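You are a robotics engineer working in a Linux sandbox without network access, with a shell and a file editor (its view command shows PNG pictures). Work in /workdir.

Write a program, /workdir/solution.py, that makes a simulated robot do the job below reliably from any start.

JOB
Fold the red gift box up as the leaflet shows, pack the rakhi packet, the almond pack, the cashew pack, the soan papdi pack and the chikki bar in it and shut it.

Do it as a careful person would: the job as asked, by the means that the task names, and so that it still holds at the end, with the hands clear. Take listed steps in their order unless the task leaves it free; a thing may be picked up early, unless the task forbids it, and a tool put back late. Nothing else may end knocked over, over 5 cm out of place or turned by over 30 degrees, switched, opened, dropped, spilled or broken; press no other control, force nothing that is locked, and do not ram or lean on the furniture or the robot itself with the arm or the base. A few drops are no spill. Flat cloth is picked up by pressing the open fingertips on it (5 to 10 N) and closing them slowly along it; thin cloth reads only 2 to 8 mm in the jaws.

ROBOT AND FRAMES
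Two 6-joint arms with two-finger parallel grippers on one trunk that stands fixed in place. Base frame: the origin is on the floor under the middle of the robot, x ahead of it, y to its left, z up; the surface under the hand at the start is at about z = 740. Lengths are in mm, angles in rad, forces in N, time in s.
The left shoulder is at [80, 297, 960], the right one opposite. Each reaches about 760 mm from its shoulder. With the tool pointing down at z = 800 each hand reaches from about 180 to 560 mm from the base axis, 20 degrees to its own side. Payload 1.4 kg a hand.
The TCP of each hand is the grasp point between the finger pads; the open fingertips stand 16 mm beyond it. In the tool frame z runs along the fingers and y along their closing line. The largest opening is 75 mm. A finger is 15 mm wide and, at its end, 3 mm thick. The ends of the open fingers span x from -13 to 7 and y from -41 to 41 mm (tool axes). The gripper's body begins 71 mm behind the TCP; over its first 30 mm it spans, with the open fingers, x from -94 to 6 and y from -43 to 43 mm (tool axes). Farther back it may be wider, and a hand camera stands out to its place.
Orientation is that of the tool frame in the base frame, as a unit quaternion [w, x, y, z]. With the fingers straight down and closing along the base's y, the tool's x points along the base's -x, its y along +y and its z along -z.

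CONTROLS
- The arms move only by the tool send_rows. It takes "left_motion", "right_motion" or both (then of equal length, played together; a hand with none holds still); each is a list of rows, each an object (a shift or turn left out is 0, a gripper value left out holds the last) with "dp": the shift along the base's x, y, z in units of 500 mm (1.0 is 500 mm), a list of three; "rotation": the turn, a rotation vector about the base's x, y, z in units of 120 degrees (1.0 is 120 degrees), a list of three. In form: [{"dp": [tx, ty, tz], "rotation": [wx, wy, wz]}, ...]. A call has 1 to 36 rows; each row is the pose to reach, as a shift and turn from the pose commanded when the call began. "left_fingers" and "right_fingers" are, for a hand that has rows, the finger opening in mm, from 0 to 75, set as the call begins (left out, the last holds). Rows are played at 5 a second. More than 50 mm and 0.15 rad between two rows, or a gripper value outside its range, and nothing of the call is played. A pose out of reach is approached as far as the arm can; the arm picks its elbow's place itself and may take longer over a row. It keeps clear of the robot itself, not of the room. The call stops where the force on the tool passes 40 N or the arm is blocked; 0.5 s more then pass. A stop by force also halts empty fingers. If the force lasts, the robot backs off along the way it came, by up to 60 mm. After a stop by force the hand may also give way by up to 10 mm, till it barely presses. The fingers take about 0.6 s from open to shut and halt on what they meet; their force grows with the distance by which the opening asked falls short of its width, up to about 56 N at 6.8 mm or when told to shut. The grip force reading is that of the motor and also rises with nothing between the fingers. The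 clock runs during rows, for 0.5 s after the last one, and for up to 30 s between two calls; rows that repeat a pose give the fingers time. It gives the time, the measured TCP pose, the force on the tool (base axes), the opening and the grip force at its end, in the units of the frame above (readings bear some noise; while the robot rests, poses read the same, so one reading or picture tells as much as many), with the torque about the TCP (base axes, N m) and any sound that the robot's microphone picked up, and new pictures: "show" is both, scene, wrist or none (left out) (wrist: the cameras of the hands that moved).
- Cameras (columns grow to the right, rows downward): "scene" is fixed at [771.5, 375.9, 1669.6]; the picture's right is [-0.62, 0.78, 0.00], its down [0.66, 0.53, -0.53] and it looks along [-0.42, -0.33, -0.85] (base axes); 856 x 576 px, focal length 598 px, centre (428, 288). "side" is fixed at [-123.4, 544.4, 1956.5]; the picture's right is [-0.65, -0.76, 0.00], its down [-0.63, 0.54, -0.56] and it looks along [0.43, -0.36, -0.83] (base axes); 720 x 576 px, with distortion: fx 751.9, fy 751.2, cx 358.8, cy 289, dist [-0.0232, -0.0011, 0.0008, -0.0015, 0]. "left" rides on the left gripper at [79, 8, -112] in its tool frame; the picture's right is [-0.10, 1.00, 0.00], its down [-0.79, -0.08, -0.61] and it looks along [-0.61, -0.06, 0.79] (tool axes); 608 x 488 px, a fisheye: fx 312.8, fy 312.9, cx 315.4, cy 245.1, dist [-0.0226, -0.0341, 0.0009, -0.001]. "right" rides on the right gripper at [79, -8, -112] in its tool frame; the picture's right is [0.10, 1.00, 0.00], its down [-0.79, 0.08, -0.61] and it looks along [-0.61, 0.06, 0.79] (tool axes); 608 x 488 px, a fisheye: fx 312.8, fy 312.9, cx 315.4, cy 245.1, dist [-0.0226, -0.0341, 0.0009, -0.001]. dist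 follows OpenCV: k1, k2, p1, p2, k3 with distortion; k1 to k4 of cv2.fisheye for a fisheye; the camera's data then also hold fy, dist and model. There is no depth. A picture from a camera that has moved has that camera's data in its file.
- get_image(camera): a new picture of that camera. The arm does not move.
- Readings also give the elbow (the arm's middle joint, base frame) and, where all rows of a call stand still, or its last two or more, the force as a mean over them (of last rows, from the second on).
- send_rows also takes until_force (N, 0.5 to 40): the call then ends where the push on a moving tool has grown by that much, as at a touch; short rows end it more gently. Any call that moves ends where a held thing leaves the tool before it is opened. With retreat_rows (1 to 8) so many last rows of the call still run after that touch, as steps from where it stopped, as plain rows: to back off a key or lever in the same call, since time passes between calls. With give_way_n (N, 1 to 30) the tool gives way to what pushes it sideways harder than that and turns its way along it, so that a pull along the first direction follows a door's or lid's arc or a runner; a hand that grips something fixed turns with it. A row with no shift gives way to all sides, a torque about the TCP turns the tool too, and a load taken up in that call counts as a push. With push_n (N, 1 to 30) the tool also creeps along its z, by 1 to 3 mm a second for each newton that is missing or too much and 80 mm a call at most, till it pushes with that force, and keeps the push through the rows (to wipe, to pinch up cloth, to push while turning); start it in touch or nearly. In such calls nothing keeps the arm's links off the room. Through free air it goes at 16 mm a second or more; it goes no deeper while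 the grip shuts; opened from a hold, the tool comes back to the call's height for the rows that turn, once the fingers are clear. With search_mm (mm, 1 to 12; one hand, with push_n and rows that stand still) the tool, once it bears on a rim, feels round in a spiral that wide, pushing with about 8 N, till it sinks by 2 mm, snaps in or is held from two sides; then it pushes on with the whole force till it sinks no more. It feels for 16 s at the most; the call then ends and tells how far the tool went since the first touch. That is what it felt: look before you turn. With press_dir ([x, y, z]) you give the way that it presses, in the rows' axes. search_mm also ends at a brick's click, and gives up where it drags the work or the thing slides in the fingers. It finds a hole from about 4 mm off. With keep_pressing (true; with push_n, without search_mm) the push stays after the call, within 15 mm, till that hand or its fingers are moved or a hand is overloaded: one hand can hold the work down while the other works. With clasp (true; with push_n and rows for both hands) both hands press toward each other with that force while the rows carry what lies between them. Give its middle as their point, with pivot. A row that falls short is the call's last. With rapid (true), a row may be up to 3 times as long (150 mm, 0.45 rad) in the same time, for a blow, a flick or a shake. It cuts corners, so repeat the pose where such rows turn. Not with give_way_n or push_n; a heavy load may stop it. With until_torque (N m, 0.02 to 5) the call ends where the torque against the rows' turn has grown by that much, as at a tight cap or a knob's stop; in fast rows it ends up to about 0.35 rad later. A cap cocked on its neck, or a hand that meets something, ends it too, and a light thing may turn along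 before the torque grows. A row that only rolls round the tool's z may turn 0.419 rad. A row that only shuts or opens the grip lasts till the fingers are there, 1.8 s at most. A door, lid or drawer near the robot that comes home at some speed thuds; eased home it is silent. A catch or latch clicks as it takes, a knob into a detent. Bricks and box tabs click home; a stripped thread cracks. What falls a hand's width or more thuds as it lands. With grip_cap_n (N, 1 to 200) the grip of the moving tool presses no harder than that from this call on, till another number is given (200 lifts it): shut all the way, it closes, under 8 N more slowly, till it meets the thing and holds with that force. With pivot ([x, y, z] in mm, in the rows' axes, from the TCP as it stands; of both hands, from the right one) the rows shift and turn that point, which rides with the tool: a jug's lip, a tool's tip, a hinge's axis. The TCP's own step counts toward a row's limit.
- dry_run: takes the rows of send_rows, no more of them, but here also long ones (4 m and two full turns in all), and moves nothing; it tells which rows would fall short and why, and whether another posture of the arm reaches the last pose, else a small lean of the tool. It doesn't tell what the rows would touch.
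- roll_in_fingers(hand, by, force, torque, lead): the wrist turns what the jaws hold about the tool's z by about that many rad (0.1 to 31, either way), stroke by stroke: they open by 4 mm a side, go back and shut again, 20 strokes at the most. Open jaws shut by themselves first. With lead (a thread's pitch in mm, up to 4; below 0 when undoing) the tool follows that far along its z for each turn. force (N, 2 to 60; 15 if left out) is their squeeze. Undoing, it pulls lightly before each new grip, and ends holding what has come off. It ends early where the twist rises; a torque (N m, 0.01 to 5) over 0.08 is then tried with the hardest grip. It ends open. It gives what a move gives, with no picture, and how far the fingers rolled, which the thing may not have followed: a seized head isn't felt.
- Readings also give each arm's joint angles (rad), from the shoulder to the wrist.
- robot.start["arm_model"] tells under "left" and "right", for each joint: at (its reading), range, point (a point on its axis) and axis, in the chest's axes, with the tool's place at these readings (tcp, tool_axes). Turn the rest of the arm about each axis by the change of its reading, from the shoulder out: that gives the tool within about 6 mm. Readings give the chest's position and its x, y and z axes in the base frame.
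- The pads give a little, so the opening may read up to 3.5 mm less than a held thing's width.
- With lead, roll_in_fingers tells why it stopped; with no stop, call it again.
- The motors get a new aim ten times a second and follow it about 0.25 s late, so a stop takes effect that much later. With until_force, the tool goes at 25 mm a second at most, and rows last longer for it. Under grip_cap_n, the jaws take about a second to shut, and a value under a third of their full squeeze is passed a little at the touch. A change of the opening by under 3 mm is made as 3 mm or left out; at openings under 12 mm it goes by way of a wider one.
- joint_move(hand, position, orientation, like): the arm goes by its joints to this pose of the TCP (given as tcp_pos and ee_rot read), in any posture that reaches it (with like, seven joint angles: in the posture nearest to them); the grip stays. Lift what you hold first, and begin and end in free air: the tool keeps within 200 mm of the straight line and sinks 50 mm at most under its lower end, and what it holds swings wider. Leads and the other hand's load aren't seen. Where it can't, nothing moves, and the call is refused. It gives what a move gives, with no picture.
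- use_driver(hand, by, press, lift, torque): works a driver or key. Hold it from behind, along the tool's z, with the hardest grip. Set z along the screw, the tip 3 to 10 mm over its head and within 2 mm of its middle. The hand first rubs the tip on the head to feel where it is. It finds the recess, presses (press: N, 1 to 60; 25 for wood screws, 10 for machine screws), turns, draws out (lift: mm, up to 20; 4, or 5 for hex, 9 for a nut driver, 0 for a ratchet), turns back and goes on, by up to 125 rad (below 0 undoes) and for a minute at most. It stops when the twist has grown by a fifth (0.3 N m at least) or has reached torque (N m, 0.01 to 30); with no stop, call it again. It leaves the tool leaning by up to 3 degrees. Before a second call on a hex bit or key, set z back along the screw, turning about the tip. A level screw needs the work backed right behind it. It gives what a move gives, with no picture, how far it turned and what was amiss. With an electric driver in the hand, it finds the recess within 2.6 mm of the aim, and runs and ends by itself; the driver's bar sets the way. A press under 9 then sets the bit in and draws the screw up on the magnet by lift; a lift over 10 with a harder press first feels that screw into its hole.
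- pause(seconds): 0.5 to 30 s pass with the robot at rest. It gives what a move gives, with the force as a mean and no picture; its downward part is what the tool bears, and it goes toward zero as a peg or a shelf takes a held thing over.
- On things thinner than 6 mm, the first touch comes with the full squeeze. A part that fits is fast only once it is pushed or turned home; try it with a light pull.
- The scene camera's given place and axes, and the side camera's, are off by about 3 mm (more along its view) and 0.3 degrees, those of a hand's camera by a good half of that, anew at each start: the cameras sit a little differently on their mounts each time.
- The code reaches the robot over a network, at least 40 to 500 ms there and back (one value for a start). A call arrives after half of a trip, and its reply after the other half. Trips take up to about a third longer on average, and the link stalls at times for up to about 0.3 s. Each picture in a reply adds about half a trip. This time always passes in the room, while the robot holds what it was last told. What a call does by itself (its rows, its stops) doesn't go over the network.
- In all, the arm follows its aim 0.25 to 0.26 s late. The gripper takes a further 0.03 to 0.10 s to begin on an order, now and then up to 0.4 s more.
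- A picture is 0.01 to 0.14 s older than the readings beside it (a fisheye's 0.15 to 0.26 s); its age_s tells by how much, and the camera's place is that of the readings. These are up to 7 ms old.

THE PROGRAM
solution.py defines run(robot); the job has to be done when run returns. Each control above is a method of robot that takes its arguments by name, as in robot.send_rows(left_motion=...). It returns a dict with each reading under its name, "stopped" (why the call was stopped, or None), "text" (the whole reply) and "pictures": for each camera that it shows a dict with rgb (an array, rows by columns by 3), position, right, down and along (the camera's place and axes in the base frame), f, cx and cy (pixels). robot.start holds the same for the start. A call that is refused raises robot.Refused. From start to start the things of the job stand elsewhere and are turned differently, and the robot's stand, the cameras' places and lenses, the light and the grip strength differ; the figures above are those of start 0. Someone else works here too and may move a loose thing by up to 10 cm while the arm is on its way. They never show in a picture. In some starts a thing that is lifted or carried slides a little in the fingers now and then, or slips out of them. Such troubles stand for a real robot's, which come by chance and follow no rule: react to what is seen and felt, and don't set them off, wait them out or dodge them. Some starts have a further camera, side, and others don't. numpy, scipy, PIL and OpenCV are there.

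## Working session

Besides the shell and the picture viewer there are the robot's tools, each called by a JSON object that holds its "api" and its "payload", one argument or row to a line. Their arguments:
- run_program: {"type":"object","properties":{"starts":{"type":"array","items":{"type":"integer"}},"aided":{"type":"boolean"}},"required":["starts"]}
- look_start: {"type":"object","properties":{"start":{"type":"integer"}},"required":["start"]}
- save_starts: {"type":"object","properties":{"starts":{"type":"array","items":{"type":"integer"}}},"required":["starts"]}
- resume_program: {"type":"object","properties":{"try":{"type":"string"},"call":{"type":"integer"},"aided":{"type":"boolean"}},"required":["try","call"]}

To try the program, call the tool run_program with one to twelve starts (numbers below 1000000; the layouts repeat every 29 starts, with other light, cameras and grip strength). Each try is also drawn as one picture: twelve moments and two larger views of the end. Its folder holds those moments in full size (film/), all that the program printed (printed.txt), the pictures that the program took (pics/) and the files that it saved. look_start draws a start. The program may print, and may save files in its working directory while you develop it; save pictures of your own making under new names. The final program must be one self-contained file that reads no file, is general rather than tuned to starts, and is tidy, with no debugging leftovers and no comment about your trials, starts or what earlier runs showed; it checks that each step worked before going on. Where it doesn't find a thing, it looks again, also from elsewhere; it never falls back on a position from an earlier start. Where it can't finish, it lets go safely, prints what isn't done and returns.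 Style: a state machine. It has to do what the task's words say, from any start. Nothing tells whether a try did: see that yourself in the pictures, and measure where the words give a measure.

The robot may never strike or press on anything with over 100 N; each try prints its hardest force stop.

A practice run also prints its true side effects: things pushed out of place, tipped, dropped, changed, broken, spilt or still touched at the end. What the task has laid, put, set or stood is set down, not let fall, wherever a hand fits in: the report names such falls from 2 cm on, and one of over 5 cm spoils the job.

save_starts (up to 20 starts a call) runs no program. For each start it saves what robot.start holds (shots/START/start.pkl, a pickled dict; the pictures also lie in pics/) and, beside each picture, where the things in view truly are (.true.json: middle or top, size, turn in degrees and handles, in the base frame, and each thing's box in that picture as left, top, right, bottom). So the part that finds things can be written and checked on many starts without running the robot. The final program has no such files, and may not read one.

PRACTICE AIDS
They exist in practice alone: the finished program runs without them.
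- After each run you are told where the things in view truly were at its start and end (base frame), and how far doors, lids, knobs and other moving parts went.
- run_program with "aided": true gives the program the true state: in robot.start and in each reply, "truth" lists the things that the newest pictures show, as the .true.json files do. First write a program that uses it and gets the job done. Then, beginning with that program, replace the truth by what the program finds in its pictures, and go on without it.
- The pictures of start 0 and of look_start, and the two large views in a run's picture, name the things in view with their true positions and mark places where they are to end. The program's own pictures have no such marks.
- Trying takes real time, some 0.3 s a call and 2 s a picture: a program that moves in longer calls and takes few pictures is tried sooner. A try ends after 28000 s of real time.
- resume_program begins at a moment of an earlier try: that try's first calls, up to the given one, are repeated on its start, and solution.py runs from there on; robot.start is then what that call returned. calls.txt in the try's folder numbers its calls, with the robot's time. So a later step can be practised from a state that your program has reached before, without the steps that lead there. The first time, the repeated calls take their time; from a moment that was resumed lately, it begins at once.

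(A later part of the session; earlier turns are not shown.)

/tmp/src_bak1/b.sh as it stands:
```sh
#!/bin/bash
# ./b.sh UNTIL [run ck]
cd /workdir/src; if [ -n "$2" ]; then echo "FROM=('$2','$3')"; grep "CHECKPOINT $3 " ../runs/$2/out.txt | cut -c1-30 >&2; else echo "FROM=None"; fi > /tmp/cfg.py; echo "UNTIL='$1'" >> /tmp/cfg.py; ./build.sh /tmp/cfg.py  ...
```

```bash
cd /workdir/src; cat e_arms.py; cat f_plan.py
```

```text
from d_track import *  #DEV
# ---------------------------------------------------------------- moving the arms

NO_FORCE = np.zeros(3)
SHELF = frame([40, 0, 860]), np.array([140, 415, 36])
TRUNK = frame([0, 0, 1200]), np.array([90, 150, 330])


class Trouble(Exception):
    """A step could not be done as planned."""


def load_offset(hand, q, force, tip):
    """How far the soft joints must be told beyond q for the tool point to push with that force; and its share of
    the most that the arm may trail its command."""
    T, points, axes = chain(hand, q)
    levers = np.cross(axes, place(T, tip)[..., None, :] - points)
    offset = apply(levers, force) / STIFFNESS
    return offset, np.maximum(norm(apply(flip(levers), offset)) / 140, norm(apply(flip(axes), offset)) / 0.42)


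class Arm:
    """One arm, moved in true poses: its errors, friction and softness are made up for."""

    def __init__(self, rig, hand):
        self.rig, self.hand, self.tracker = rig, hand, rig.tracker
        self.reset()
        self.in_step, self.held, self.grasp = True, None, None

    def reset(self):
        """Takes the measured pose for the commanded one, till the next rest in free air tells better."""
        self.in_step = False
        self.sent = read_pose(self.hand, self.rig.reply)
        self.aim = self.wish = self.q
        self.push, self.tip, self.lag, self.trim = NO_FORCE, TIP, np.zeros(6), np.zeros(6)

    @property
    def q(self):
        return solve_joints(self.hand, read_pose(self.hand, self.rig.reply))[0]

    @property
    def pose(self):
        return self.tracker.true_pose(self.hand, self.q)

    @property
    def goal(self):
        return self.tracker.true_pose(self.hand, self.aim)

    @property
    def opening(self):
        return self.rig.reply[self.hand + "_gripper_width"]

    @property
    def squeeze(self):
        return self.rig.reply[self.hand + "_finger_force"]

    @property
    def force(self):
        return np.array(self.rig.reply[self.hand + "_contact_force"])

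    @property
    def other(self):
        return self.rig.arms[1 - HANDS.index(self.hand)]

    def balls(self, poses=None, opening=None):
        q = solve_joints(self.hand, self.pose if poses is None else poses)[0]
        burden = self.held.filling(self.grasp) if self.held else ()
        return balls(self.hand, q, self.opening if opening is None else opening, burden)

    def rows(self, q, forces, tip):
        """The poses to tell the arm for a path of joint readings, with a push at the tool point."""
        rows, last = [], self.sent
        offset, strain = load_offset(self.hand, q, forces, tip)
        for wish in q + self.trim + offset / np.maximum(strain, 1)[:, None]:
            self.lag = np.clip(self.lag + (wish - self.wish) / 0.002, -1, 1)
            self.wish = wish
            T = chain(self.hand, np.clip(wish + self.lag * FRICTION_LAG, LOW, HIGH))[0]
            count = int(np.max(np.divide(apart(last, T), (49, 0.147)))) + 1
            rows += list(blend(last, T, np.arange(1, count + 1) / count, np.zeros(3)))
            last = T
        self.aim, self.push, self.tip = q[-1], np.broadcast_to(forces, (len(q), 3))[-1], tip
        return rows

    def drive(self, q, forces, tip, rest=1, fingers=None, cap=200, look=False):
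        grip = {} if fingers is None else {self.hand + "_fingers": float(np.clip(fingers, 0, 75)), "grip_cap_n": cap}
        return self.rig.play({self: self.rows(q, forces, tip)}, rest, look, **grip)

    def glide(self, poses, forces=NO_FORCE, tip=TIP, step=30, turn=0.12, **how):
        """Moves through true poses, the tool point going straight from one to the next."""
        poses = np.reshape(poses, (-1, 4, 4))
        path, pushes, A, a = [], [], self.goal, self.push
        for B, b in zip(poses, np.broadcast_to(forces, (len(poses), 3))):
            count = int(max(norm(place(B, tip) - place(A, tip)) / step, apart(A, B)[1] / turn, norm(b - a) / (3 if norm(b) > norm(a) else 6))) + 1
            t = np.arange(1, count + 1) / count
            path.append(blend(A, B, t, tip))
            pushes.append(a + t[:, None] * (b - a))
            A, a = B, b
        return self.drive(self.tracker.joints(self.hand, np.concatenate(path))[0], np.concatenate(pushes), tip, **how)

    def stay(self, rest=1, **how):
        return self.drive(self.aim[None], self.push, self.tip, rest, **how)

    def settle(self, within=2.0, tries=2):
        """Takes out what the arm, in free air, has come to rest off its goal."""
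        for _ in range(tries):
            log("   settle", self.hand, place(self.pose, self.tip) - place(self.goal, self.tip), deg(self.q - self.aim))  #DEV
            if norm(place(self.pose, self.tip) - place(self.goal, self.tip)) < within:
                return
            miss = self.aim - self.q
            self.trim = self.trim + np.clip(miss, -0.02, 0.02) * (abs(miss) > 0.0025)
            self.stay(0)

    def approach(self, pose, tip=TIP):
        """Takes a close look from a pose just clear of the work, and comes to rest there exactly."""
        self.glide(pose, tip=tip, step=20, look=True)
        self.rig.verify()
        self.settle()

    def rise(self, by=70, **how):
        return self.glide(shifted(self.goal, Z * by), rest=int("look" in how), **how)

    def room(self, poses, opening, boxes=None, tips=True, table=TABLE):
        """For each pose, the least gap (mm) between this arm and the table or the boxes."""
        centres, radii = self.balls(poses, opening)
        gap = (centres[..., TIP_BALLS:, 2] - radii[TIP_BALLS:]).min(-1) - table + 4
        if not tips:
            centres, radii = centres[..., TIP_BALLS:, :], radii[TIP_BALLS:]
        return np.minimum(gap, box_gap(centres, radii, self.rig.solids() if boxes is None else boxes))

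    def gap_to(self, poses, opening, others):
        """For each pose, the least gap between this arm and the given balls."""
        (centres, radii), (far, far_radii) = self.balls(poses, opening), others
        far_radii = np.broadcast_to(far_radii, far.shape[:-1]).ravel()
        gaps = (cdist(centres.reshape(-1, 3), far.reshape(-1, 3)) - far_radii).min(1)
        return (gaps.reshape(centres.shape[:-1]) - radii).min(-1)

    def parking(self):
        side = SIDE[self.hand]
        return frame([310, 310 * side, 930], DOWN)

    def route(self, target, opening, start=None, others=None):
        """Joint postures that lead to the target without touching anything, or None."""
        start = self.goal if start is None else start
        others = others or self.other.balls()

        def gaps(q):
            T = self.tracker.true_pose(self.hand, q)
            low = T[:, 2, 3] - TABLE - 20
            return np.minimum.reduce([self.room(T, opening), self.gap_to(T, opening, others) - 10, low])

        ends = np.array([start, target])
        stops = [ends, self.parking()[None]] + [shifted(ends, Z * up + way) for up, way in DETOURS[self.hand]]
        nodes, margins = self.tracker.joints(self.hand, np.concatenate(stops))
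        room = gaps(nodes)
        usable = [i for i in range(1, len(nodes)) if i == 1 or (margins[i] > 0.03 and room[i] > 12)]
        queue, reached = [(0.0, 0.0, [0])], set()
        while queue:
            _, spent, path = heapq.heappop(queue)
            i = path[-1]
            if i in reached:
                continue
            if len(path) > 1:
                a, b = nodes[path[-2]], nodes[i]
                t = np.linspace(0, 1, int(abs(b - a).max() / 0.05) + 3)
                needed = np.minimum(12, np.minimum(room[path[-2]] - 2 + 60 * t, room[i] - 2 + 60 * (1 - t)))
                if (gaps(a + (b - a) * t[:, None]) < needed).any():
                    continue
            if i == 1:
                return nodes[path]
            reached.add(i)
            for j in usable:
                cost = spent + norm(nodes[j] - nodes[i]) + 0.2
                heapq.heappush(queue, (cost + norm(nodes[1] - nodes[j]), cost, path + [j]))
        return None

    def follow(self, nodes, **how):
        """Runs through joint postures at the pace that the rows allow."""
        path = []
        for a, b in zip(nodes, nodes[1:]):
            T = chain(self.hand, np.linspace(a, b, 9))[0]
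            count = int(8 * max(np.max(np.divide(apart(A, B), (40, 0.135))) for A, B in zip(T, T[1:]))) + 1
            path.append(np.linspace(a, b, count + 1)[1:])
        self.trim = np.zeros(6)
        if not self.drive(np.concatenate(path), NO_FORCE, TIP, **how):
            raise Trouble(f"the {self.hand} arm was stopped on its way")

    def regain(self):
        """After a stop or a row that fell short: lifts the hand clear and learns where it is commanded to be."""
        for _ in range(4):
            if self.in_step:
                return
            if self.room(self.pose, self.opening) < 8 or self.pose[2, 3] < TABLE + 35 or norm(self.force) > 9:
                self.rise(30)
                continue
            self.stay(2)
            wanted, got = chain(self.hand, self.aim)[0], read_pose(self.hand, self.rig.reply)
            log("resync", self.hand, got[:3, 3] - wanted[:3, 3])  #DEV
            self.sent = frame(self.sent[:3, 3] + got[:3, 3] - wanted[:3, 3],
                              self.sent[:3, :3] @ wanted[:3, :3].T @ got[:3, :3])
            self.aim, self.in_step = self.q, True
            self.wish = self.aim + self.trim

    def release(self):
        """Stops pushing, sets down or lets go what the fingers hold, and lifts the hand clear."""
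        if self.held and self.squeeze > 3 and self.opening > self.held.size[1] - 7:
            drop = np.linspace(0, self.held.pose[2, 3] - self.held.size[2] / 2 - TABLE + 8, 20)
            self.rig.play({self: list(shifted(self.sent, -Z * drop[:, None]))}, until_force=5)
            self.reset()
        width, self.held = self.opening + 12 * (self.squeeze > 2.5 and self.opening > 1), None
        self.glide(self.pose if self.push.any() else self.goal, rest=2, fingers=width)
        if self.goal[2, 3] < TABLE + 110:
            self.glide(shifted(self.goal, Z * (TABLE + 120 - self.goal[2, 3])), step=15)

    def travel(self, target, opening=None, **how):
        """Goes to a pose in free air, sending the other arm away if it is in the way."""
        self.regain()
        width = self.opening if opening is None else max(opening, self.opening)
        nodes = self.route(target, width) if self.gap_to(target, width, self.other.balls()) > 6 else None
        if nodes is None and not self.other.push.any():
            self.other.park()
            nodes = self.route(target, width)
        if nodes is None:
            raise Trouble(f"no free way for the {self.hand} arm")
        self.follow(nodes, **{"rest": 0, "fingers": opening, **how})

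    def park(self):
        self.regain()
        if apart(self.goal, self.parking())[0] > 30:
            nodes = self.route(self.parking(), self.opening)
            if nodes is None:
                raise Trouble(f"the {self.hand} arm cannot withdraw")
            self.follow(nodes, rest=0)


DETOURS = {hand: [(up, np.array([x, y * SIDE[hand], 0])) for up in (60, 130) for x, y in
                  ((0, 0), (-70, 0), (70, 0), (0, 100), (-60, 200), (60, 100), (0, -70), (-60, -120))] for hand in HANDS}


def agreement(views):
    """The share of the carton's edges that the views show where they are expected."""
    return (sum(view.found for view in views) + 4) / (sum(view.expected for view in views) + 4)


class Rig:
    """The robot, what it knows of the scene, and the calls between the two."""

    def __init__(self, robot):
        self.robot, self.reply = robot, robot.start
        self.tracker, self.tracking = Tracker(), False
        self.arms = [Arm(self, hand) for hand in HANDS]
        self.packs, self.furniture, self.table_edge = {}, {"shelf": SHELF, "trunk": TRUNK}, None
        self.fixed_cameras = ["scene"] + ["side"] * ("side" in robot.start["pictures"])
        self.views = [self.view(name, picture) for name, picture in robot.start["pictures"].items()]
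        self.clicks = 0

    def call(self, control, **order):
        reply = control(**order)
        self.reply = {**self.reply, **reply}
        self.clicks += reply.get("text", "").count("click")
        record(self, order, reply)  #DEV
        for arm in self.arms:
            if arm.held:
                arm.held.pose = arm.pose @ arm.grasp
        for name, picture in (reply.get("pictures") or {}).items():
            self.views = self.views[-11:] + [self.view(name, picture)]
            if self.tracking:
                self.see(self.views[-1])
        return reply

    def play(self, paths, rest=1, look=False, **order):
        """Plays each arm's rows together and rests; tells whether they ran to their end."""
        count = max(len(rows) for rows in paths.values()) + rest
        for first in range(0, count, 36):
            for arm, rows in paths.items():
                part = np.array(rows + rows[-1:] * (count - len(rows)))[first:first + 36]
                shifts = (part[:, :3, 3] - arm.sent[:3, 3]) / 500
                turns = rotvec(part[:, :3, :3] @ arm.sent[:3, :3].T) / rad(120)
                order[arm.hand + "_motion"] = [{"dp": s.tolist(), "rotation": t.tolist()} for s, t in zip(shifts, turns)]
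                arm.sent = part[-1]
            if look and first + 36 >= count:
                order["show"] = "wrist"
            reply, order = self.call(self.robot.send_rows, **order), {}
            if "out of reach" in reply["text"] or reply["stopped"]: log("STOP", reply["stopped"], [l[:200] for l in reply["text"].split("\n") if "reach" in l]); log("  trail", [np.round(apart(arm.sent, read_pose(arm.hand, reply)), 2).tolist() for arm in paths])  #DEV
            for arm in paths:
                arm.in_step &= "out of reach" not in reply["text"]
                if reply["stopped"]:
                    arm.reset()
            if reply["stopped"]:
                return False
        return True

    def view(self, name, picture):
        view = View(name, picture)
        view.postures = {arm.hand: (arm.q, arm.opening) for arm in self.arms}
        view.q = view.postures[name][0] if name in HANDS else None
        self.tracker.aim(view)
        return view

    def see(self, view):
        """Lets a picture correct what is known, unless it does not show the carton about as expected."""
        before, fits = self.tracker.snapshot(), []
        for slip in (0, 9):
            self.tracker.loosen(slip, 0)
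            view.found, view.expected = self.tracker.see(view, self.hidden)
            fits.append((agreement([view]) - slip / 70, view.found, view.expected, self.tracker.snapshot()))
            self.tracker.restore(before)
            if agreement([view]) > 0.7:
                break
        share, view.found, view.expected, after = max(fits, key=lambda fit: fit[0])
        self.tracker.restore(after if share > 0.55 and view.expected else before)
        self.tracker.aim(view)
        for pack in self.packs.values():
            if pack.seat is not None:
                pack.pose = self.tracker.box @ pack.seat
        seen(self, view)  #DEV

    def snap(self, *hands):
        """New pictures from the fixed cameras and from these hands."""
        names = [*self.fixed_cameras, *hands]
        for name in names:
            self.call(self.robot.get_image, camera=name)
        return self.views[-len(names):]

    def verify(self):
        """Makes sure that the carton lies as it is thought to, by the newest picture and if need be by more."""
        newest = self.views[-1:]
        if agreement(newest) < 0.68 and agreement(newest + self.snap()) < 0.66:
            raise Trouble("the carton does not lie as expected")

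    def hidden(self, view, points, skip=()):
        """Which points the view cannot show for the arms, the furniture or the packs."""
        rows = []
        for hand, (q, opening) in view.postures.items():
            tool = view.tool if hand == view.name else self.tracker.true_pose(hand, q)
            centres, radii = balls(hand, solve_joints(hand, tool)[0], opening)
            keep = norm(centres - view.eye) > radii + 12
            rows.append(np.c_[centres, radii + (4 if hand == view.name else 8)][keep])
        boxes = self.solids(NAMES + ["trunk", "wall", *skip])
        boxes += [arm.held.box for arm in self.arms if arm.held and arm.held.name not in skip]
        rows, flat = np.vstack(rows), points.reshape(-1, 3)
        hidden = ~view.shows(view.project(flat), 2)
        hidden[~hidden] = view.behind(flat[~hidden], rows[:, :3], rows[:, 3], [(T, half + 4) for T, half in boxes])
        return hidden.reshape(points.shape[:-1])

    def solids(self, skip=()):
        """Boxes (pose, half size) that the arms must not touch."""
        held = [arm.held for arm in self.arms]
        boxes = [pack.box for name, pack in self.packs.items() if name not in skip and pack not in held]
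        panels = panel_boxes(self.tracker.frames(), [name for name in NAMES if name not in skip])
        boxes += [(T, half) for T, half in panels if T[2, 3] + abs(T[2, :3]) @ half > TABLE + 9]
        return boxes + [box for name, box in self.furniture.items() if name not in skip]

    def origin(self, name):
        """The frame of a crease, of a pack, of the box or of the room."""
        if name in FOLDS:
            return self.tracker.frames()[PANELS[name].parent] @ PANELS[name].crease
        return self.tracker.box if name == "box" else np.eye(4) if name == "room" else self.packs[name].pose


from e_arms import *  #DEV
# ---------------------------------------------------------------- planning a step


class Way:
    """Key poses of a hand, the first clear of the work; the tool point that works, a cost and further details."""

    def __init__(self, poses, tip, cost=0.0, **details):
        self.poses, self.tip, self.cost = np.array(poses), tip, cost
        self.__dict__.update(details)


class Step:
    """The ways to do a step, in the frame that is named as its origin.

    touches: what the hand may come near; helper: the other hand's step; force: the push down at the second key pose;
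    support: how far from the table's edge the work must stay; swept: boxes that moving card passes through.
    """

    def __init__(self, title, origin, ways, opening, touches=(), helper=None, force=0, support=-np.inf, swept=()):
        self.title, self.origin, self.ways, self.opening, self.touches = title, origin, ways, opening, touches
        self.helper, self.force, self.support, self.swept = helper, force, support, swept
        self.poses, self.tips, self.costs = (np.array([getattr(w, k) for w in ways]) for k in ("poses", "tip", "cost"))


class Plan:
    """A way, given to an arm."""

    def __init__(self, arm, step, way, score, told):
        self.arm, self.step, self.opening, self.score, self.told = arm, step, step.opening, score, told
        self.__dict__.update(way.__dict__)

    def at(self, poses):
        return self.arm.rig.origin(self.step.origin) @ np.array(poses)

    def hover(self):
        return self.at(self.poses[0])


def lowest_corner(R, across=0.0):
    """The point of a fingertip that is lowest when the tool has these axes."""
    return np.array([0.5 - 5.5 * np.clip(R[2, 0] / 0.15, -1, 1), across, 16])


def upright_axes(headings, tilts):
    return [about(Z, a) @ DOWN @ about(Y, b) for a in rad(headings) for b in rad(tilts)]


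def hold_step(spots, force, swept=(), path=np.eye(4)[None]):
    """Pressing the card down at one of the spots (x, y, cost), while the carton goes along a path of poses."""
    ways = []
    for R, (x, y, cost) in product(upright_axes(np.arange(0, 360, 20), [-30, -15, 12, 28]), spots):
        tip = lowest_corner(R)
        hover, down = frame([(x, y, CARD + 55), (x, y, CARD)], R, tip)
        ways.append(Way([hover, *(path @ down), *(path[1:][-1:] @ hover)], tip, cost))
    return Step("hold the card down", "box", ways, 50, force=force, support=35, swept=swept)


class Planner:
    """Finds which hand can do a step, and how, and brings the hands there."""

    def __init__(self, rig):
        self.rig, self.tracker, self.arms = rig, rig.tracker, rig.arms

    def rank(self, step, arm):
        """The arm's plans that are within its reach and touch nothing else, the best first."""
        origin = self.rig.origin(step.origin)
        poses = origin @ step.poses
        q, margin = self.tracker.joints(arm.hand, poses)
        offset, strain = load_offset(arm.hand, q[:, 1], -Z * step.force, step.tips)
        margin = np.minimum(margin.min(1), np.minimum(q[:, 1] + offset - LOW, HIGH - q[:, 1] - offset).min(1))
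        inland = place(poses[:, 1:], step.tips[:, None])[..., 0].min(1) - self.rig.table_edge
        i = np.flatnonzero((margin > 0.02) & (strain < 1.2) & (inland > step.support))
        boxes = self.rig.solids(step.touches) + [(origin @ T, half) for T, half in step.swept]
        room = arm.room(poses[i], step.opening, boxes, tips=not set(step.touches) & set(NAMES)).min(1)
        told = chain(arm.hand, q[i, 1] + offset[i])[0]  # the robot keeps its command clear of itself
        body = arm.room(told, step.opening, [SHELF], table=0)
        score = 4 * np.minimum(margin[i], 0.25) + np.minimum(room, 14) / 14 - step.costs[i] - strain[i]
        score -= 0.08 * norm(q[i, 0] - arm.aim) + np.maximum(14 - body, 0) / 4
        return [Plan(arm, step, step.ways[i[k]], score[k], told[k]) for k in np.argsort(-score) if room[k] > 2]

    def choose(self, step):
        """The best plan for the step and the helping hand's plan that goes with it; or None."""
        pairs = []
        for arm in self.arms:
            plans = self.rank(step, arm)[:12]
            if not step.helper:
                pairs += [(plan.score, plan, None) for plan in plans[:1]]
                continue
            helps = self.rank(step.helper, arm.other) if plans else []
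            scores = np.array([help.score for help in helps])
            poses = np.array([[*help.at(help.poses), help.told] for help in helps])
            found = 0
            for plan in plans if helps else ():
                gap = arm.other.gap_to(poses, step.helper.opening, arm.balls(plan.at(plan.poses), step.opening)).min(1)
                score = plan.score + scores + np.minimum(gap, 40) / 12 - 99 * (gap < 10)
                if gap.max() >= 10:
                    pairs.append((score.max(), plan, helps[score.argmax()]))
                    helps[score.argmax()].gap = gap[score.argmax()]  #DEV
                    found += 1
                if found == 3:
                    break
        return max(pairs, key=lambda pair: pair[0])[1:] if pairs else None

    def require(self, step):
        pair = self.choose(step)
        if pair is None:
            raise OutOfReach(step)
        return pair

    def take_up(self, step):
        """Brings the hands over their work, and one that holds the card down onto it; returns their plans."""
        pair = plan, helper = self.require(step)
        arm, other = plan.arm, plan.arm.other
        note(step.title, "", plan, helper)  #DEV
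        arm.regain()
        other.regain()
        if not helper:
            if arm.gap_to(plan.at(plan.poses), plan.opening, other.balls()).min() < 30:
                other.park()
            arm.travel(plan.hover(), plan.opening, rest=1, look=True)
            self.rig.verify()
            return pair
        first, second = helper, plan
        if other.gap_to(helper.hover(), 75, arm.balls()) < arm.gap_to(plan.hover(), 75, other.balls()):
            first, second = plan, helper
        first.arm.travel(first.hover(), first.opening)
        nodes = second.arm.route(second.hover(), 75)
        if nodes is None:
            first.arm.park()
            second.arm.travel(second.hover(), second.opening)
            second, nodes = first, first.arm.route(first.hover(), 75)
        if nodes is None:
            raise Trouble("the arms are in each other's way")
        second.arm.follow(nodes, rest=1, fingers=second.opening, look=True)
        self.rig.verify()
        if helper.step.force:
            self.press(helper)
        return pair

    def press(self, plan):
        down, force = plan.at(plan.poses[1]), plan.step.force
        if not plan.arm.glide([shifted(down, Z * 12), down, down], [NO_FORCE, NO_FORCE, -Z * force], plan.tip, 15, rest=0):
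            raise Trouble("the pressing hand was stopped")
        log("  press", plan.arm.hand, force, plan.arm.force)  #DEV
        if plan.arm.force[2] < force * 0.6 - 7:
            raise Trouble("the pressing hand does not bear on the card")

    def let_go(self, plan, **how):
        arm = plan.arm
        arm.glide([arm.goal, shifted(arm.goal, Z * 10), shifted(arm.goal, Z * 60)], tip=plan.tip, **{"rest": 0, **how})


class OutOfReach(Trouble):
    def __init__(self, step):
        super().__init__("the hands cannot get there to " + step.title)
        self.step = step
```

```bash
cd /workdir/src; cat k_job.py; cat x_dev.py; cat dv.py; cat b.sh
```

```text
from j_see import *  #DEV
# ---------------------------------------------------------------- the job


class State(Enum):
    SURVEY = auto()
    CLEAR = auto()
    CENTRE = auto()
    SIDES = auto()
    EARS = auto()
    FRONT = auto()
    LOCK = auto()
    FLAPS = auto()
    BACK = auto()
    PACK = auto()
    SHUT = auto()
    WITHDRAW = auto()
    RELOCATE = auto()
    RECOVER = auto()
    END = auto()


# The stages of the work in their order: what each achieves, and the creases that it may bend.
STAGES = {
    State.SIDES: ("folding the sides up", family("side+") + family("side-")),
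    State.EARS: ("folding the ears in", family("side+") + family("side-")),
    State.FRONT: ("folding the front wall", family("front")),
    State.LOCK: ("locking the front wall", family("front")),
    State.FLAPS: ("folding the wings and the flap", ["wing+", "wing-", "flap"]),
    State.BACK: ("folding the back wall", LID),
    State.PACK: ("packing", []),
    State.SHUT: ("shutting the lid", ["back", "lid"]),
}
HOME_SHIFTS = list(product((0, -12, 12), (0, -25, 25, 55, 85), (0, -3, 3)))  # x, y (mm) and heading (degrees)


class GiveUp(Exception):
    """A step has failed too often."""


class Job:
    """The state machine. Each pass through a stage does one step; CLEAR and CENTRE make room before every step."""

    def __init__(self, robot):
        self.rig = Rig(robot)
        self.tracker, self.finder = self.rig.tracker, Finder(self.rig)
        self.folder, self.packer = Folder(self.rig), Packer(self.rig, self.finder)
        self.stage, self.tries = State.SIDES, Counter()
        self.leeway, self.home_shift, self.awkward = 8, HOME_SHIFTS[0], None

    def run(self, state=State.SURVEY):
        while state is not State.END:
            try:
                state = passing(self, state)  #DEV
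                state = getattr(self, state.name.lower())()
            except OutOfReach as trouble:
                log("OUT OF REACH", trouble)  #DEV
                self.awkward, state = trouble.step, State.RELOCATE
            except (Trouble, self.rig.robot.Refused) as trouble:
                log("TROUBLE", trouble)  #DEV
                print("Trouble:", trouble)
                state = State.RECOVER
            except GiveUp as reason:
                log("GIVE UP", reason)  #DEV
                print("Giving up:", reason)
                state = State.WITHDRAW

    def attempt(self, what, limit):
        self.tries[what] += 1
        if self.tries[what] > limit:
            raise GiveUp(f"could not {what}")

    def advance(self):
        self.stage = State(self.stage.value + 1)
        return self.stage if self.stage is State.WITHDRAW else State.CLEAR

    def angle(self, name):
        return deg(self.tracker.angles[name])

    def far_first(self, names):
        return sorted(names, key=lambda name: -place(self.tracker.box, PANELS[name].middle)[0])

    def inspect(self, *creases):
        """Checks the result of a step in the hand's last picture and those of the fixed cameras."""
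        views = self.rig.views[-1:] + self.rig.snap()
        if not self.finder.check_folds(views, creases):
            raise Trouble("the carton does not look as expected")
        self.finder.check_packs(views)
        return State.CLEAR

    def home(self):
        """Where both hands reach all of the blank, its near edges well on the table or well over the table's edge."""
        edge, way = self.rig.table_edge, np.sign(-self.tracker.box[1, 1])
        x = max(edge + 170, 388) if edge < 255 else max(min(edge + 112, 408), edge + 65)
        dx, dy, turn = self.home_shift
        return level_poses(np.array([x + dx, way * (26 + dy), TABLE, np.pi * (way > 0) + way * rad(1.5 + turn)]))

    def off_home(self):
        distance, turn = apart(self.tracker.box, self.home())
        return max(distance, 190 * turn)

    def keep_out(self, spare=0):
        """Boxes that cover the carton's way home, and the room that the fingers need round it there."""
        way = blend(self.home(), self.tracker.box, np.linspace(0, 1, 7), np.zeros(3))
        if self.off_home() < self.leeway:
            way = way[-1:]
        return [(T, half + (14 if i else 24) + spare) for i, box in enumerate(way)
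                for T, half in panel_boxes(panel_frames(box, self.tracker.angles), NAMES)]

    def unpacked(self):
        return [name for name in SIZES if name not in self.rig.packs or self.rig.packs[name].seat is None]

    def look_everywhere(self):
        self.tries["look"] += 1
        return self.finder.look_around(LOOKOUTS[self.tries["look"] % 2 == 0])

    def survey(self):
        self.attempt("find the box", 3)
        views = self.rig.views[-4:] + self.look_everywhere()
        self.finder.find_carton(views)
        if agreement(views) < 0.66 or sum(view.found for view in views) < 200:
            return State.SURVEY
        self.rig.tracking = True
        self.finder.find_leaflet(views)
        self.finder.learn_white(views)
        self.finder.find_table(views)
        self.finder.find_packs(views, list(SIZES))
        return State.CLEAR

    def clear(self):
        """Finds the packs that have gone missing, and moves those aside that lie in the way."""
        missing = [name for name in SIZES if name not in self.rig.packs and self.tries["find " + name] < 4]
        if missing:
            self.tries.update("find " + name for name in missing)
            self.finder.find_packs(self.look_everywhere(), missing)
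            return State.CLEAR
        keep_out = self.keep_out()
        packs = [pack for pack in self.rig.packs.values() if pack.seat is None and pack.gap(pack.pose, keep_out) < 0.01]
        if not packs:
            return State.CENTRE
        pack = min(packs, key=lambda pack: (self.tries[f"move the {pack.name} aside"], -abs(pack.pose[1, 3])))
        self.attempt(f"move the {pack.name} aside", 8)
        self.packer.put_aside(pack, self.keep_out(10))
        return State.CLEAR

    def centre(self):
        """Slides the carton to where the hands can work on it."""
        if self.off_home() < self.leeway:
            self.leeway = 28
            return self.stage
        self.attempt("slide the carton within reach", 16)
        self.leeway = 8 + self.tries["slide the carton within reach"] / 2
        distance, turn = apart(self.tracker.box, self.home())
        walled = min(self.angle("side+"), self.angle("side-")) > 55
        for part in np.array([1, 0.6, 0.3]) / max(distance / 110, turn / rad(24), 1):
            target = blend(self.tracker.box, self.home(), np.array([part]), np.zeros(3))[0]
            try:
                (self.folder.drag if walled else self.folder.slide)(target)
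                return self.inspect()
            except OutOfReach:
                continue
        raise Trouble("the hands cannot get at the carton to slide it")

    def relocate(self):
        """Chooses a new home for the carton, where the hands can do the step that was out of their reach."""
        self.attempt("find a place to " + self.awkward.title, 5)
        before, scores = self.tracker.snapshot(), {}
        for self.home_shift in HOME_SHIFTS:
            self.tracker.restore(before)
            home = self.home()
            self.tracker.x[POSE] = *home[:2, 3], heading_of(home)
            pair = self.folder.choose(self.awkward)
            scores[self.home_shift] = pair[0].score if pair else -9
            scores[self.home_shift] -= norm(np.divide(self.home_shift, (60, 90, 15))) + self.tries[self.awkward.title, self.home_shift]
        self.tracker.restore(before)
        self.leeway, self.home_shift = 8, max(scores, key=scores.get)
        self.tries[self.awkward.title, self.home_shift] += 1
        log("relocate", self.home_shift, round(scores[self.home_shift], 2))  #DEV
        return State.CLEAR

    def lifted(self, name, hinge):
        return self.folder.edge(name, hinge)[2] > 4.5 or self.folder.overhangs(name)

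    def bend(self, name, hinge, last):
        """Pries a panel's edge off the table or, if it is clear of it, carries it round the hinge to that angle."""
        if self.lifted(name, hinge):
            self.attempt(f"fold the {hinge}", 5)
            self.folder.fold(name, hinge, rad(last))
            return self.inspect(*family(hinge))
        self.attempt(f"pry up the {name}", 6)
        self.folder.pry(name)
        self.rig.verify()
        return State.CLEAR

    def sides(self):
        if not self.lifted("inner", "front"):  # the hand has no room for this once the sides stand
            return self.bend("inner", "front", 80)
        for name in self.far_first(["side+", "side-"]):
            if self.angle(name) < 70:
                return self.bend(name, name, 163)
        return self.advance()

    def ears(self):
        sides = self.far_first(["side+", "side-"])
        for side in sides:
            for name in family(side)[1:]:
                if self.angle(name) < 70:
                    self.attempt(f"fold the ear {name}", 4)
                    self.folder.fold_ear(name)
                    return self.inspect(name)
        for side in sides:
            if abs(self.angle(side) - 90) > 2.5 + 3 * self.tries[f"straighten the {side}"]:
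                self.attempt(f"straighten the {side}", 4)
                self.folder.straighten(side, rad(91))
                self.rig.verify()
                return State.CLEAR
        return self.advance()

    def tucked(self):
        return min(self.angle("front"), (self.angle("top") + self.angle("inner")) / 2) > 72

    def front(self):
        if self.tucked():
            return self.advance()
        if self.angle("front") < 20:
            return self.bend("inner", "front", 80)
        self.attempt("tuck in the front", 4)
        self.folder.tuck()
        return self.inspect("front", "top", "inner")

    def lock(self):
        if not self.tucked():
            self.stage, self.rig.clicks = State.FRONT, 0
            return State.CLEAR
        if self.rig.clicks >= 2:
            return self.advance()
        self.attempt("click the tabs home", 4)
        self.folder.click()
        return self.inspect("front", "top", "inner")

    def flaps(self):
        for name in self.far_first(["wing+", "wing-"]):
            if self.angle(name) < 80:
                return self.bend(name, name, 171)
        if self.angle("flap") < 72:  # creased any further, the flap would not bear on the front wall and hold the lid
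            return self.bend("flap", "flap", 142 + 3 * self.tries["fold the flap"])
        return self.advance()

    def back(self):
        if self.angle("back") + self.angle("lid") > 8:
            self.folder.require(shut_step(self.tracker.angles))  # the carton is slid while it is still empty
            return self.advance()
        self.attempt("fold the back wall up", 4)
        self.folder.lift_lid()
        return self.inspect("back")

    def pack(self):
        for name in self.unpacked():
            if name in self.rig.packs and self.tries["pack " + name] < 8:
                self.tries["pack " + name] += 1
                pack = self.rig.packs[name]
                pair = self.packer.choose_carry(pack, "box", self.packer.berths(pack))
                if pair:
                    self.packer.carry(pack, *pair)
                else:
                    self.packer.put_aside(pack, self.keep_out(10))
                return State.CLEAR
        return self.advance()

    def shut(self):
        if self.angle("back") + self.angle("lid") > 174:
            return self.advance()
        self.attempt("shut the lid", 4)
        self.folder.shut()
        for arm in self.rig.arms:
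            arm.park()
        self.rig.snap("left")
        return self.inspect("back", "lid", "back", "lid")

    def recover(self):
        """Frees the hands, and finds the carton, its folds and the packs anew."""
        self.attempt("recover", 14)
        for arm in self.rig.arms:
            arm.release()
        if not self.rig.tracking:
            return State.SURVEY
        self.tracker.loosen(3, rad(2))
        views = self.look_everywhere()
        if agreement(views) < 0.75:
            self.finder.find_carton(views)
        if not self.finder.check_folds(views, STAGES[self.stage][1] * 2):
            return State.RECOVER
        self.finder.find_packs(views, self.unpacked())
        return State.CLEAR

    def withdraw(self):
        for arm in self.rig.arms:
            try:
                arm.release()
                arm.park()
            except (Trouble, self.rig.robot.Refused) as trouble:
                print("Trouble:", trouble)
        undone = [what for stage, (what, _) in STAGES.items() if stage.value >= self.stage.value and what != "packing"]
        undone += ["packing the " + name for name in self.unpacked()]
        print("Not done: " + ", ".join(undone) if undone else "The box is folded, packed and shut.")
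        return State.END


#FIN def run(robot):
#FIN     Job(robot).run()
import pickle,time,os,io
np.set_printoptions(precision=1,suppress=True,linewidth=220,legacy='1.25')
RIG=None; N=[0]
TN={'front':'front wall','top':'wall top','inner':'inner wall','back':'back wall','lid':'lid','flap':'lid flap'}
for s_,w_ in(('+','right'),('-','left')): TN.update({'side'+s_:w_+' side','fore'+s_:w_+' front ear','aft'+s_:w_+' back ear','wing'+s_:w_+' lid wing'})
def log(*a):
    with open('out.txt','a') as f: print(N[0],*a,file=f)
def truth(r): return {x['name'].replace('red gift box ',''):x for x in (r['truth']['things'] if isinstance(r['truth'],dict) else r['truth'])} if 'truth' in r else {}
def tang(r): t=truth(r); return {k:t[v]['now'] for k,v in TN.items() if v in t and 'now' in t[v]}
def astr(A): return ' '.join(f'{k}={v:.0f}' for k,v in A.items() if abs(v)>1.5)
def tpose(t): return frame(t['centre'],about(Z,rad(t['yaw'])))
def perr(p):
    t=truth(RIG.reply).get(p.name); m=90 if p.size[0]==p.size[1] else 180
    return t and f"err {p.pose[:3,3]-t['centre']} {(deg(heading_of(p.pose))-t['yaw']+m/2)%m-m/2:.0f} tilt {t['tilt']}"
def record(rig,order,r):
    N[0]+=1
    d={k:v for k,v in rig.reply.items() if k not in('pictures','arm_model')}
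    d['pictures']={c:{**p,'rgb':cv2.imencode('.jpg',p['rgb'],[cv2.IMWRITE_JPEG_QUALITY,97,cv2.IMWRITE_JPEG_SAMPLING_FACTOR,cv2.IMWRITE_JPEG_SAMPLING_FACTOR_444])[1]} for c,p in (r.get('pictures') or {}).items()}
    d['n']=N[0]; d['tag']=''; d['kw']={k:v for k,v in order.items() if 'motion' not in k}
    if d['pictures']: d['state']=rig.tracker.snapshot(); d['packs']={k:(p.pose,p.size) for k,p in rig.packs.items()}; d['furniture']=dict(rig.furniture)
    with open('log.pkl','ab') as f: pickle.dump(d,f)
    for l in r.get('text','').split('\n'):
        if any(w in l.lower() for w in('click','thud','sound','crack','left the','slid')): log('HEARD',l[:150])
def seen(rig,view):
    A=tang(rig.reply); t=rig.tracker; b=truth(rig.reply).get('red gift box')
    if hasattr(view,'logged') or not rig.tracking: return
    view.logged=1
    bad=' '.join(f'{k}={deg(t.angles[k]):.0f}/{v:.0f}' for k,v in A.items() if abs(deg(t.angles[k])-v)>3.5)
    log('see',view.name,f'{view.found}/{view.expected}','LOW' if agreement([view])<.68 else '',b and (t.x[:2]-b['centre'][:2]),b and round(deg(wrap(t.x[2]-rad(b['yaw']))),1),bad)
def held(packer,arm,pack):
    pose,sh=packer.finder.fit_pack(pack,RIG.views[-1:]); t=truth(RIG.reply).get(pack.name); R=arm.pose[:3,:3].T
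    log('  held fit',R@(pose[:3,3]-pack.pose[:3,3]),round(sh,2),'true',t and R@(t['centre']-pack.pose[:3,3]),t and t['tilt'])
def placed(packer,pack,plan): log('PLACED',pack.name,pack.pose[:3,3],'off',pack.pose[:3,3]-plan.at(plan.spot)[:3,3],'seat',pack.seat is not None and pack.seat[:3,3],perr(pack))
def note(tag,name,a,b=None):
    r=RIG.reply
    if isinstance(a,Plan):
        f=lambda p:f"{p.arm.hand} score {p.score:.2f} at {local(RIG.tracker.box,p.at(p.poses[1])[:3,3]).round()} z {p.at(p.poses[1])[:3,2].round(2).tolist()} x {p.at(p.poses[1])[:3,0].round(1).tolist()}"
        log(f"t={r['time_s']:.0f}",tag.upper(),name,f(a),'' if b is None else f'| {f(b)} gap {b.gap:.0f}')
    else:
        H=RIG.origin(name) if b is not None else RIG.tracker.box; b=TIP if b is None else b
        bx=truth(r).get('red gift box',{})
        log(' ',tag,local(H,place(a.pose,b)),'aim',local(H,place(a.goal,b)),'w',a.opening,'g',a.squeeze,'F',(H[:3,:3].T@a.force).round(),'tr %.0f %.2f'%apart(a.sent,read_pose(a.hand,r)),astr({k:v for k,v in tang(r).items() if name in NAMES and k in family(name)+lineage(name) or name=='front' and k[:4] in('side','fore')}),bx.get('centre',''),bx.get('yaw',''),perr(RIG.packs[name]) if name in RIG.packs else '')
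class Pk(pickle.Pickler):
    def persistent_id(s,o):
        if o is RIG.robot: return 'robot'
        if o is RIG.views: return 'views'
        if isinstance(o,State): return 'S'+o.name
        if isinstance(o,type) and globals().get(o.__name__) is o and o.__module__==__name__: return 'C'+o.__name__
class Up(pickle.Unpickler):
    def persistent_load(s,i): return s.robot if i=='robot' else [] if i=='views' else State[i[1:]] if i[0]=='S' else globals()[i[1:]]
def passing(job,state):
    if state is State.CLEAR or state is State.RECOVER:
        RIG.reply={k:v for k,v in RIG.reply.items() if k!='pictures'}
        if not os.path.exists(f'ck_{N[0]}.pkl'):
            with open(f'ck_{N[0]}.pkl','wb') as f: Pk(f).dump((job,state))
            t=job.tracker; log('CK',job.stage.name,t.x[:2].round(),round(deg(wrap(t.x[2]))),astr({k:deg(v) for k,v in t.angles.items()}))
    if state is State.RECOVER and job.tries['recover']>=STOP_RECOVER: return State.WITHDRAW
    if state.name==UNTIL: return State.WITHDRAW
    return state
def run(robot):
    global RIG
    if FROM:
        with open(f'/workdir/runs/{FROM[0]}/ck_{FROM[1]}.pkl','rb') as f: u=Up(f); u.robot=robot; job,state=u.load()
        N[0]=int(FROM[1]); RIG=job.rig; STOP_RECOVER_=job.tries['recover']=0
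    else:
        job=Job(robot); RIG=job.rig; state=State.SURVEY; N[0]=-1; record(RIG,{},robot.start)
    job.run(state)
    log('END',job.stage.name,'t',RIG.reply['time_s'],dict(job.tries))
# offline helpers
import sys,glob,pickle,time; sys.path.insert(0,'/workdir/src')
from d_track import *
from PIL import Image
np.set_printoptions(precision=1,suppress=True,linewidth=220)
def rundir(n):
    if '_' in str(n): a,b=n.split('_'); return f'/workdir/runs/{int(a):03d}_start{b}'
    return sorted(glob.glob(f'/workdir/runs/{int(n):03d}_*'))[0] if n is not None else sorted(glob.glob('/workdir/runs/*'))[-1]
def load(n=None):
    L=[]
    with open(rundir(n)+'/log.pkl','rb') as f:
        while True:
            try: L.append(pickle.load(f))
            except EOFError: return L
def pic(d,c):
    p=dict(d['pictures'][c])
    if p['rgb'].ndim<3: p['rgb']=cv2.imdecode(p['rgb'],1)
    return p
def sheet(ims,cols=3,scale=1,path='/tmp/a.png',gain=1):
    h=max(i.shape[0] for i in ims); w=max(i.shape[1] for i in ims)
    ims=[np.pad(i,((0,h-i.shape[0]),(0,w-i.shape[1]),(0,0))) for i in ims]; ims+=[ims[0]*0]*(-len(ims)%cols)
    g=np.vstack([np.hstack(ims[i:i+cols]) for i in range(0,len(ims),cols)])
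    g=np.clip(g*float(gain),0,255).astype('u1')
    Image.fromarray(cv2.resize(g,None,fx=scale,fy=scale,interpolation=cv2.INTER_AREA)).save(path)
def label(im,t): im=np.ascontiguousarray(im); cv2.putText(im,str(t),(5,22),0,.7,(255,255,0),2); return im
TN={'front':'front wall','top':'wall top','inner':'inner wall','back':'back wall','lid':'lid','flap':'lid flap'}
for s,w in(('+','right'),('-','left')): TN.update({'side'+s:w+' side','fore'+s:w+' front ear','aft'+s:w+' back ear','wing'+s:w+' lid wing'})
def truth(r): return {x['name'].replace('red gift box ',''):x for x in (r['truth']['things'] if isinstance(r['truth'],dict) else r['truth'])}
def tang(r): t=truth(r); return {k:t[v]['now'] for k,v in TN.items() if v in t and 'now' in t[v]}
def overlay(view,tr=None,scale=1):
    im=cv2.resize(view.rgb,None,fx=scale,fy=scale,interpolation=cv2.INTER_CUBIC)
    if hasattr(view,'fit'):
        panel,px,n,off,found=view.fit
        for p,m,o,f in zip(px,n,off,found): cv2.circle(im,tuple(np.round((p*scale-.5)*16).astype(int)),20,(0,255,0) if f and abs(o)<1.5 else (255,255,0) if f else (0,120,255),-1,cv2.LINE_AA,4)
    return im
import json
def shot(n):
    s=pickle.load(open(f'/workdir/shots/{n}/start.pkl','rb')); T={}
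    for f in glob.glob(f'/workdir/shots/{n}/pics/*.true.json'): T.update({t['name']:t for t in json.load(open(f))['things']})
    return s,T
def ortho(view,x0=100,x1=900,y0=-750,y1=650,res=2,z=740):
    X_,Y_=np.meshgrid(np.arange(x1,x0,-res),np.arange(y1,y0,-res),indexing='ij'); px=view.project(np.stack([X_,Y_,0*X_+z],-1).astype(float))
    return (view.sample(px)*view.shows(px,1)[...,None]).astype('u1')
#!/bin/bash
# ./b.sh UNTIL [run call]     (R = recoveries allowed)
cd /workdir/src; if [ -n "$2" ]; then echo "FROM=('$2','$3')"; ls ../runs/$2/ck_$3.pkl >&2; else echo "FROM=None"; fi > /tmp/cfg.py; echo "UNTIL='$1'; STOP_RECOVER=${R:-3}" >> /tmp/cfg.py; ./build.sh /tmp/cfg.py $X
```

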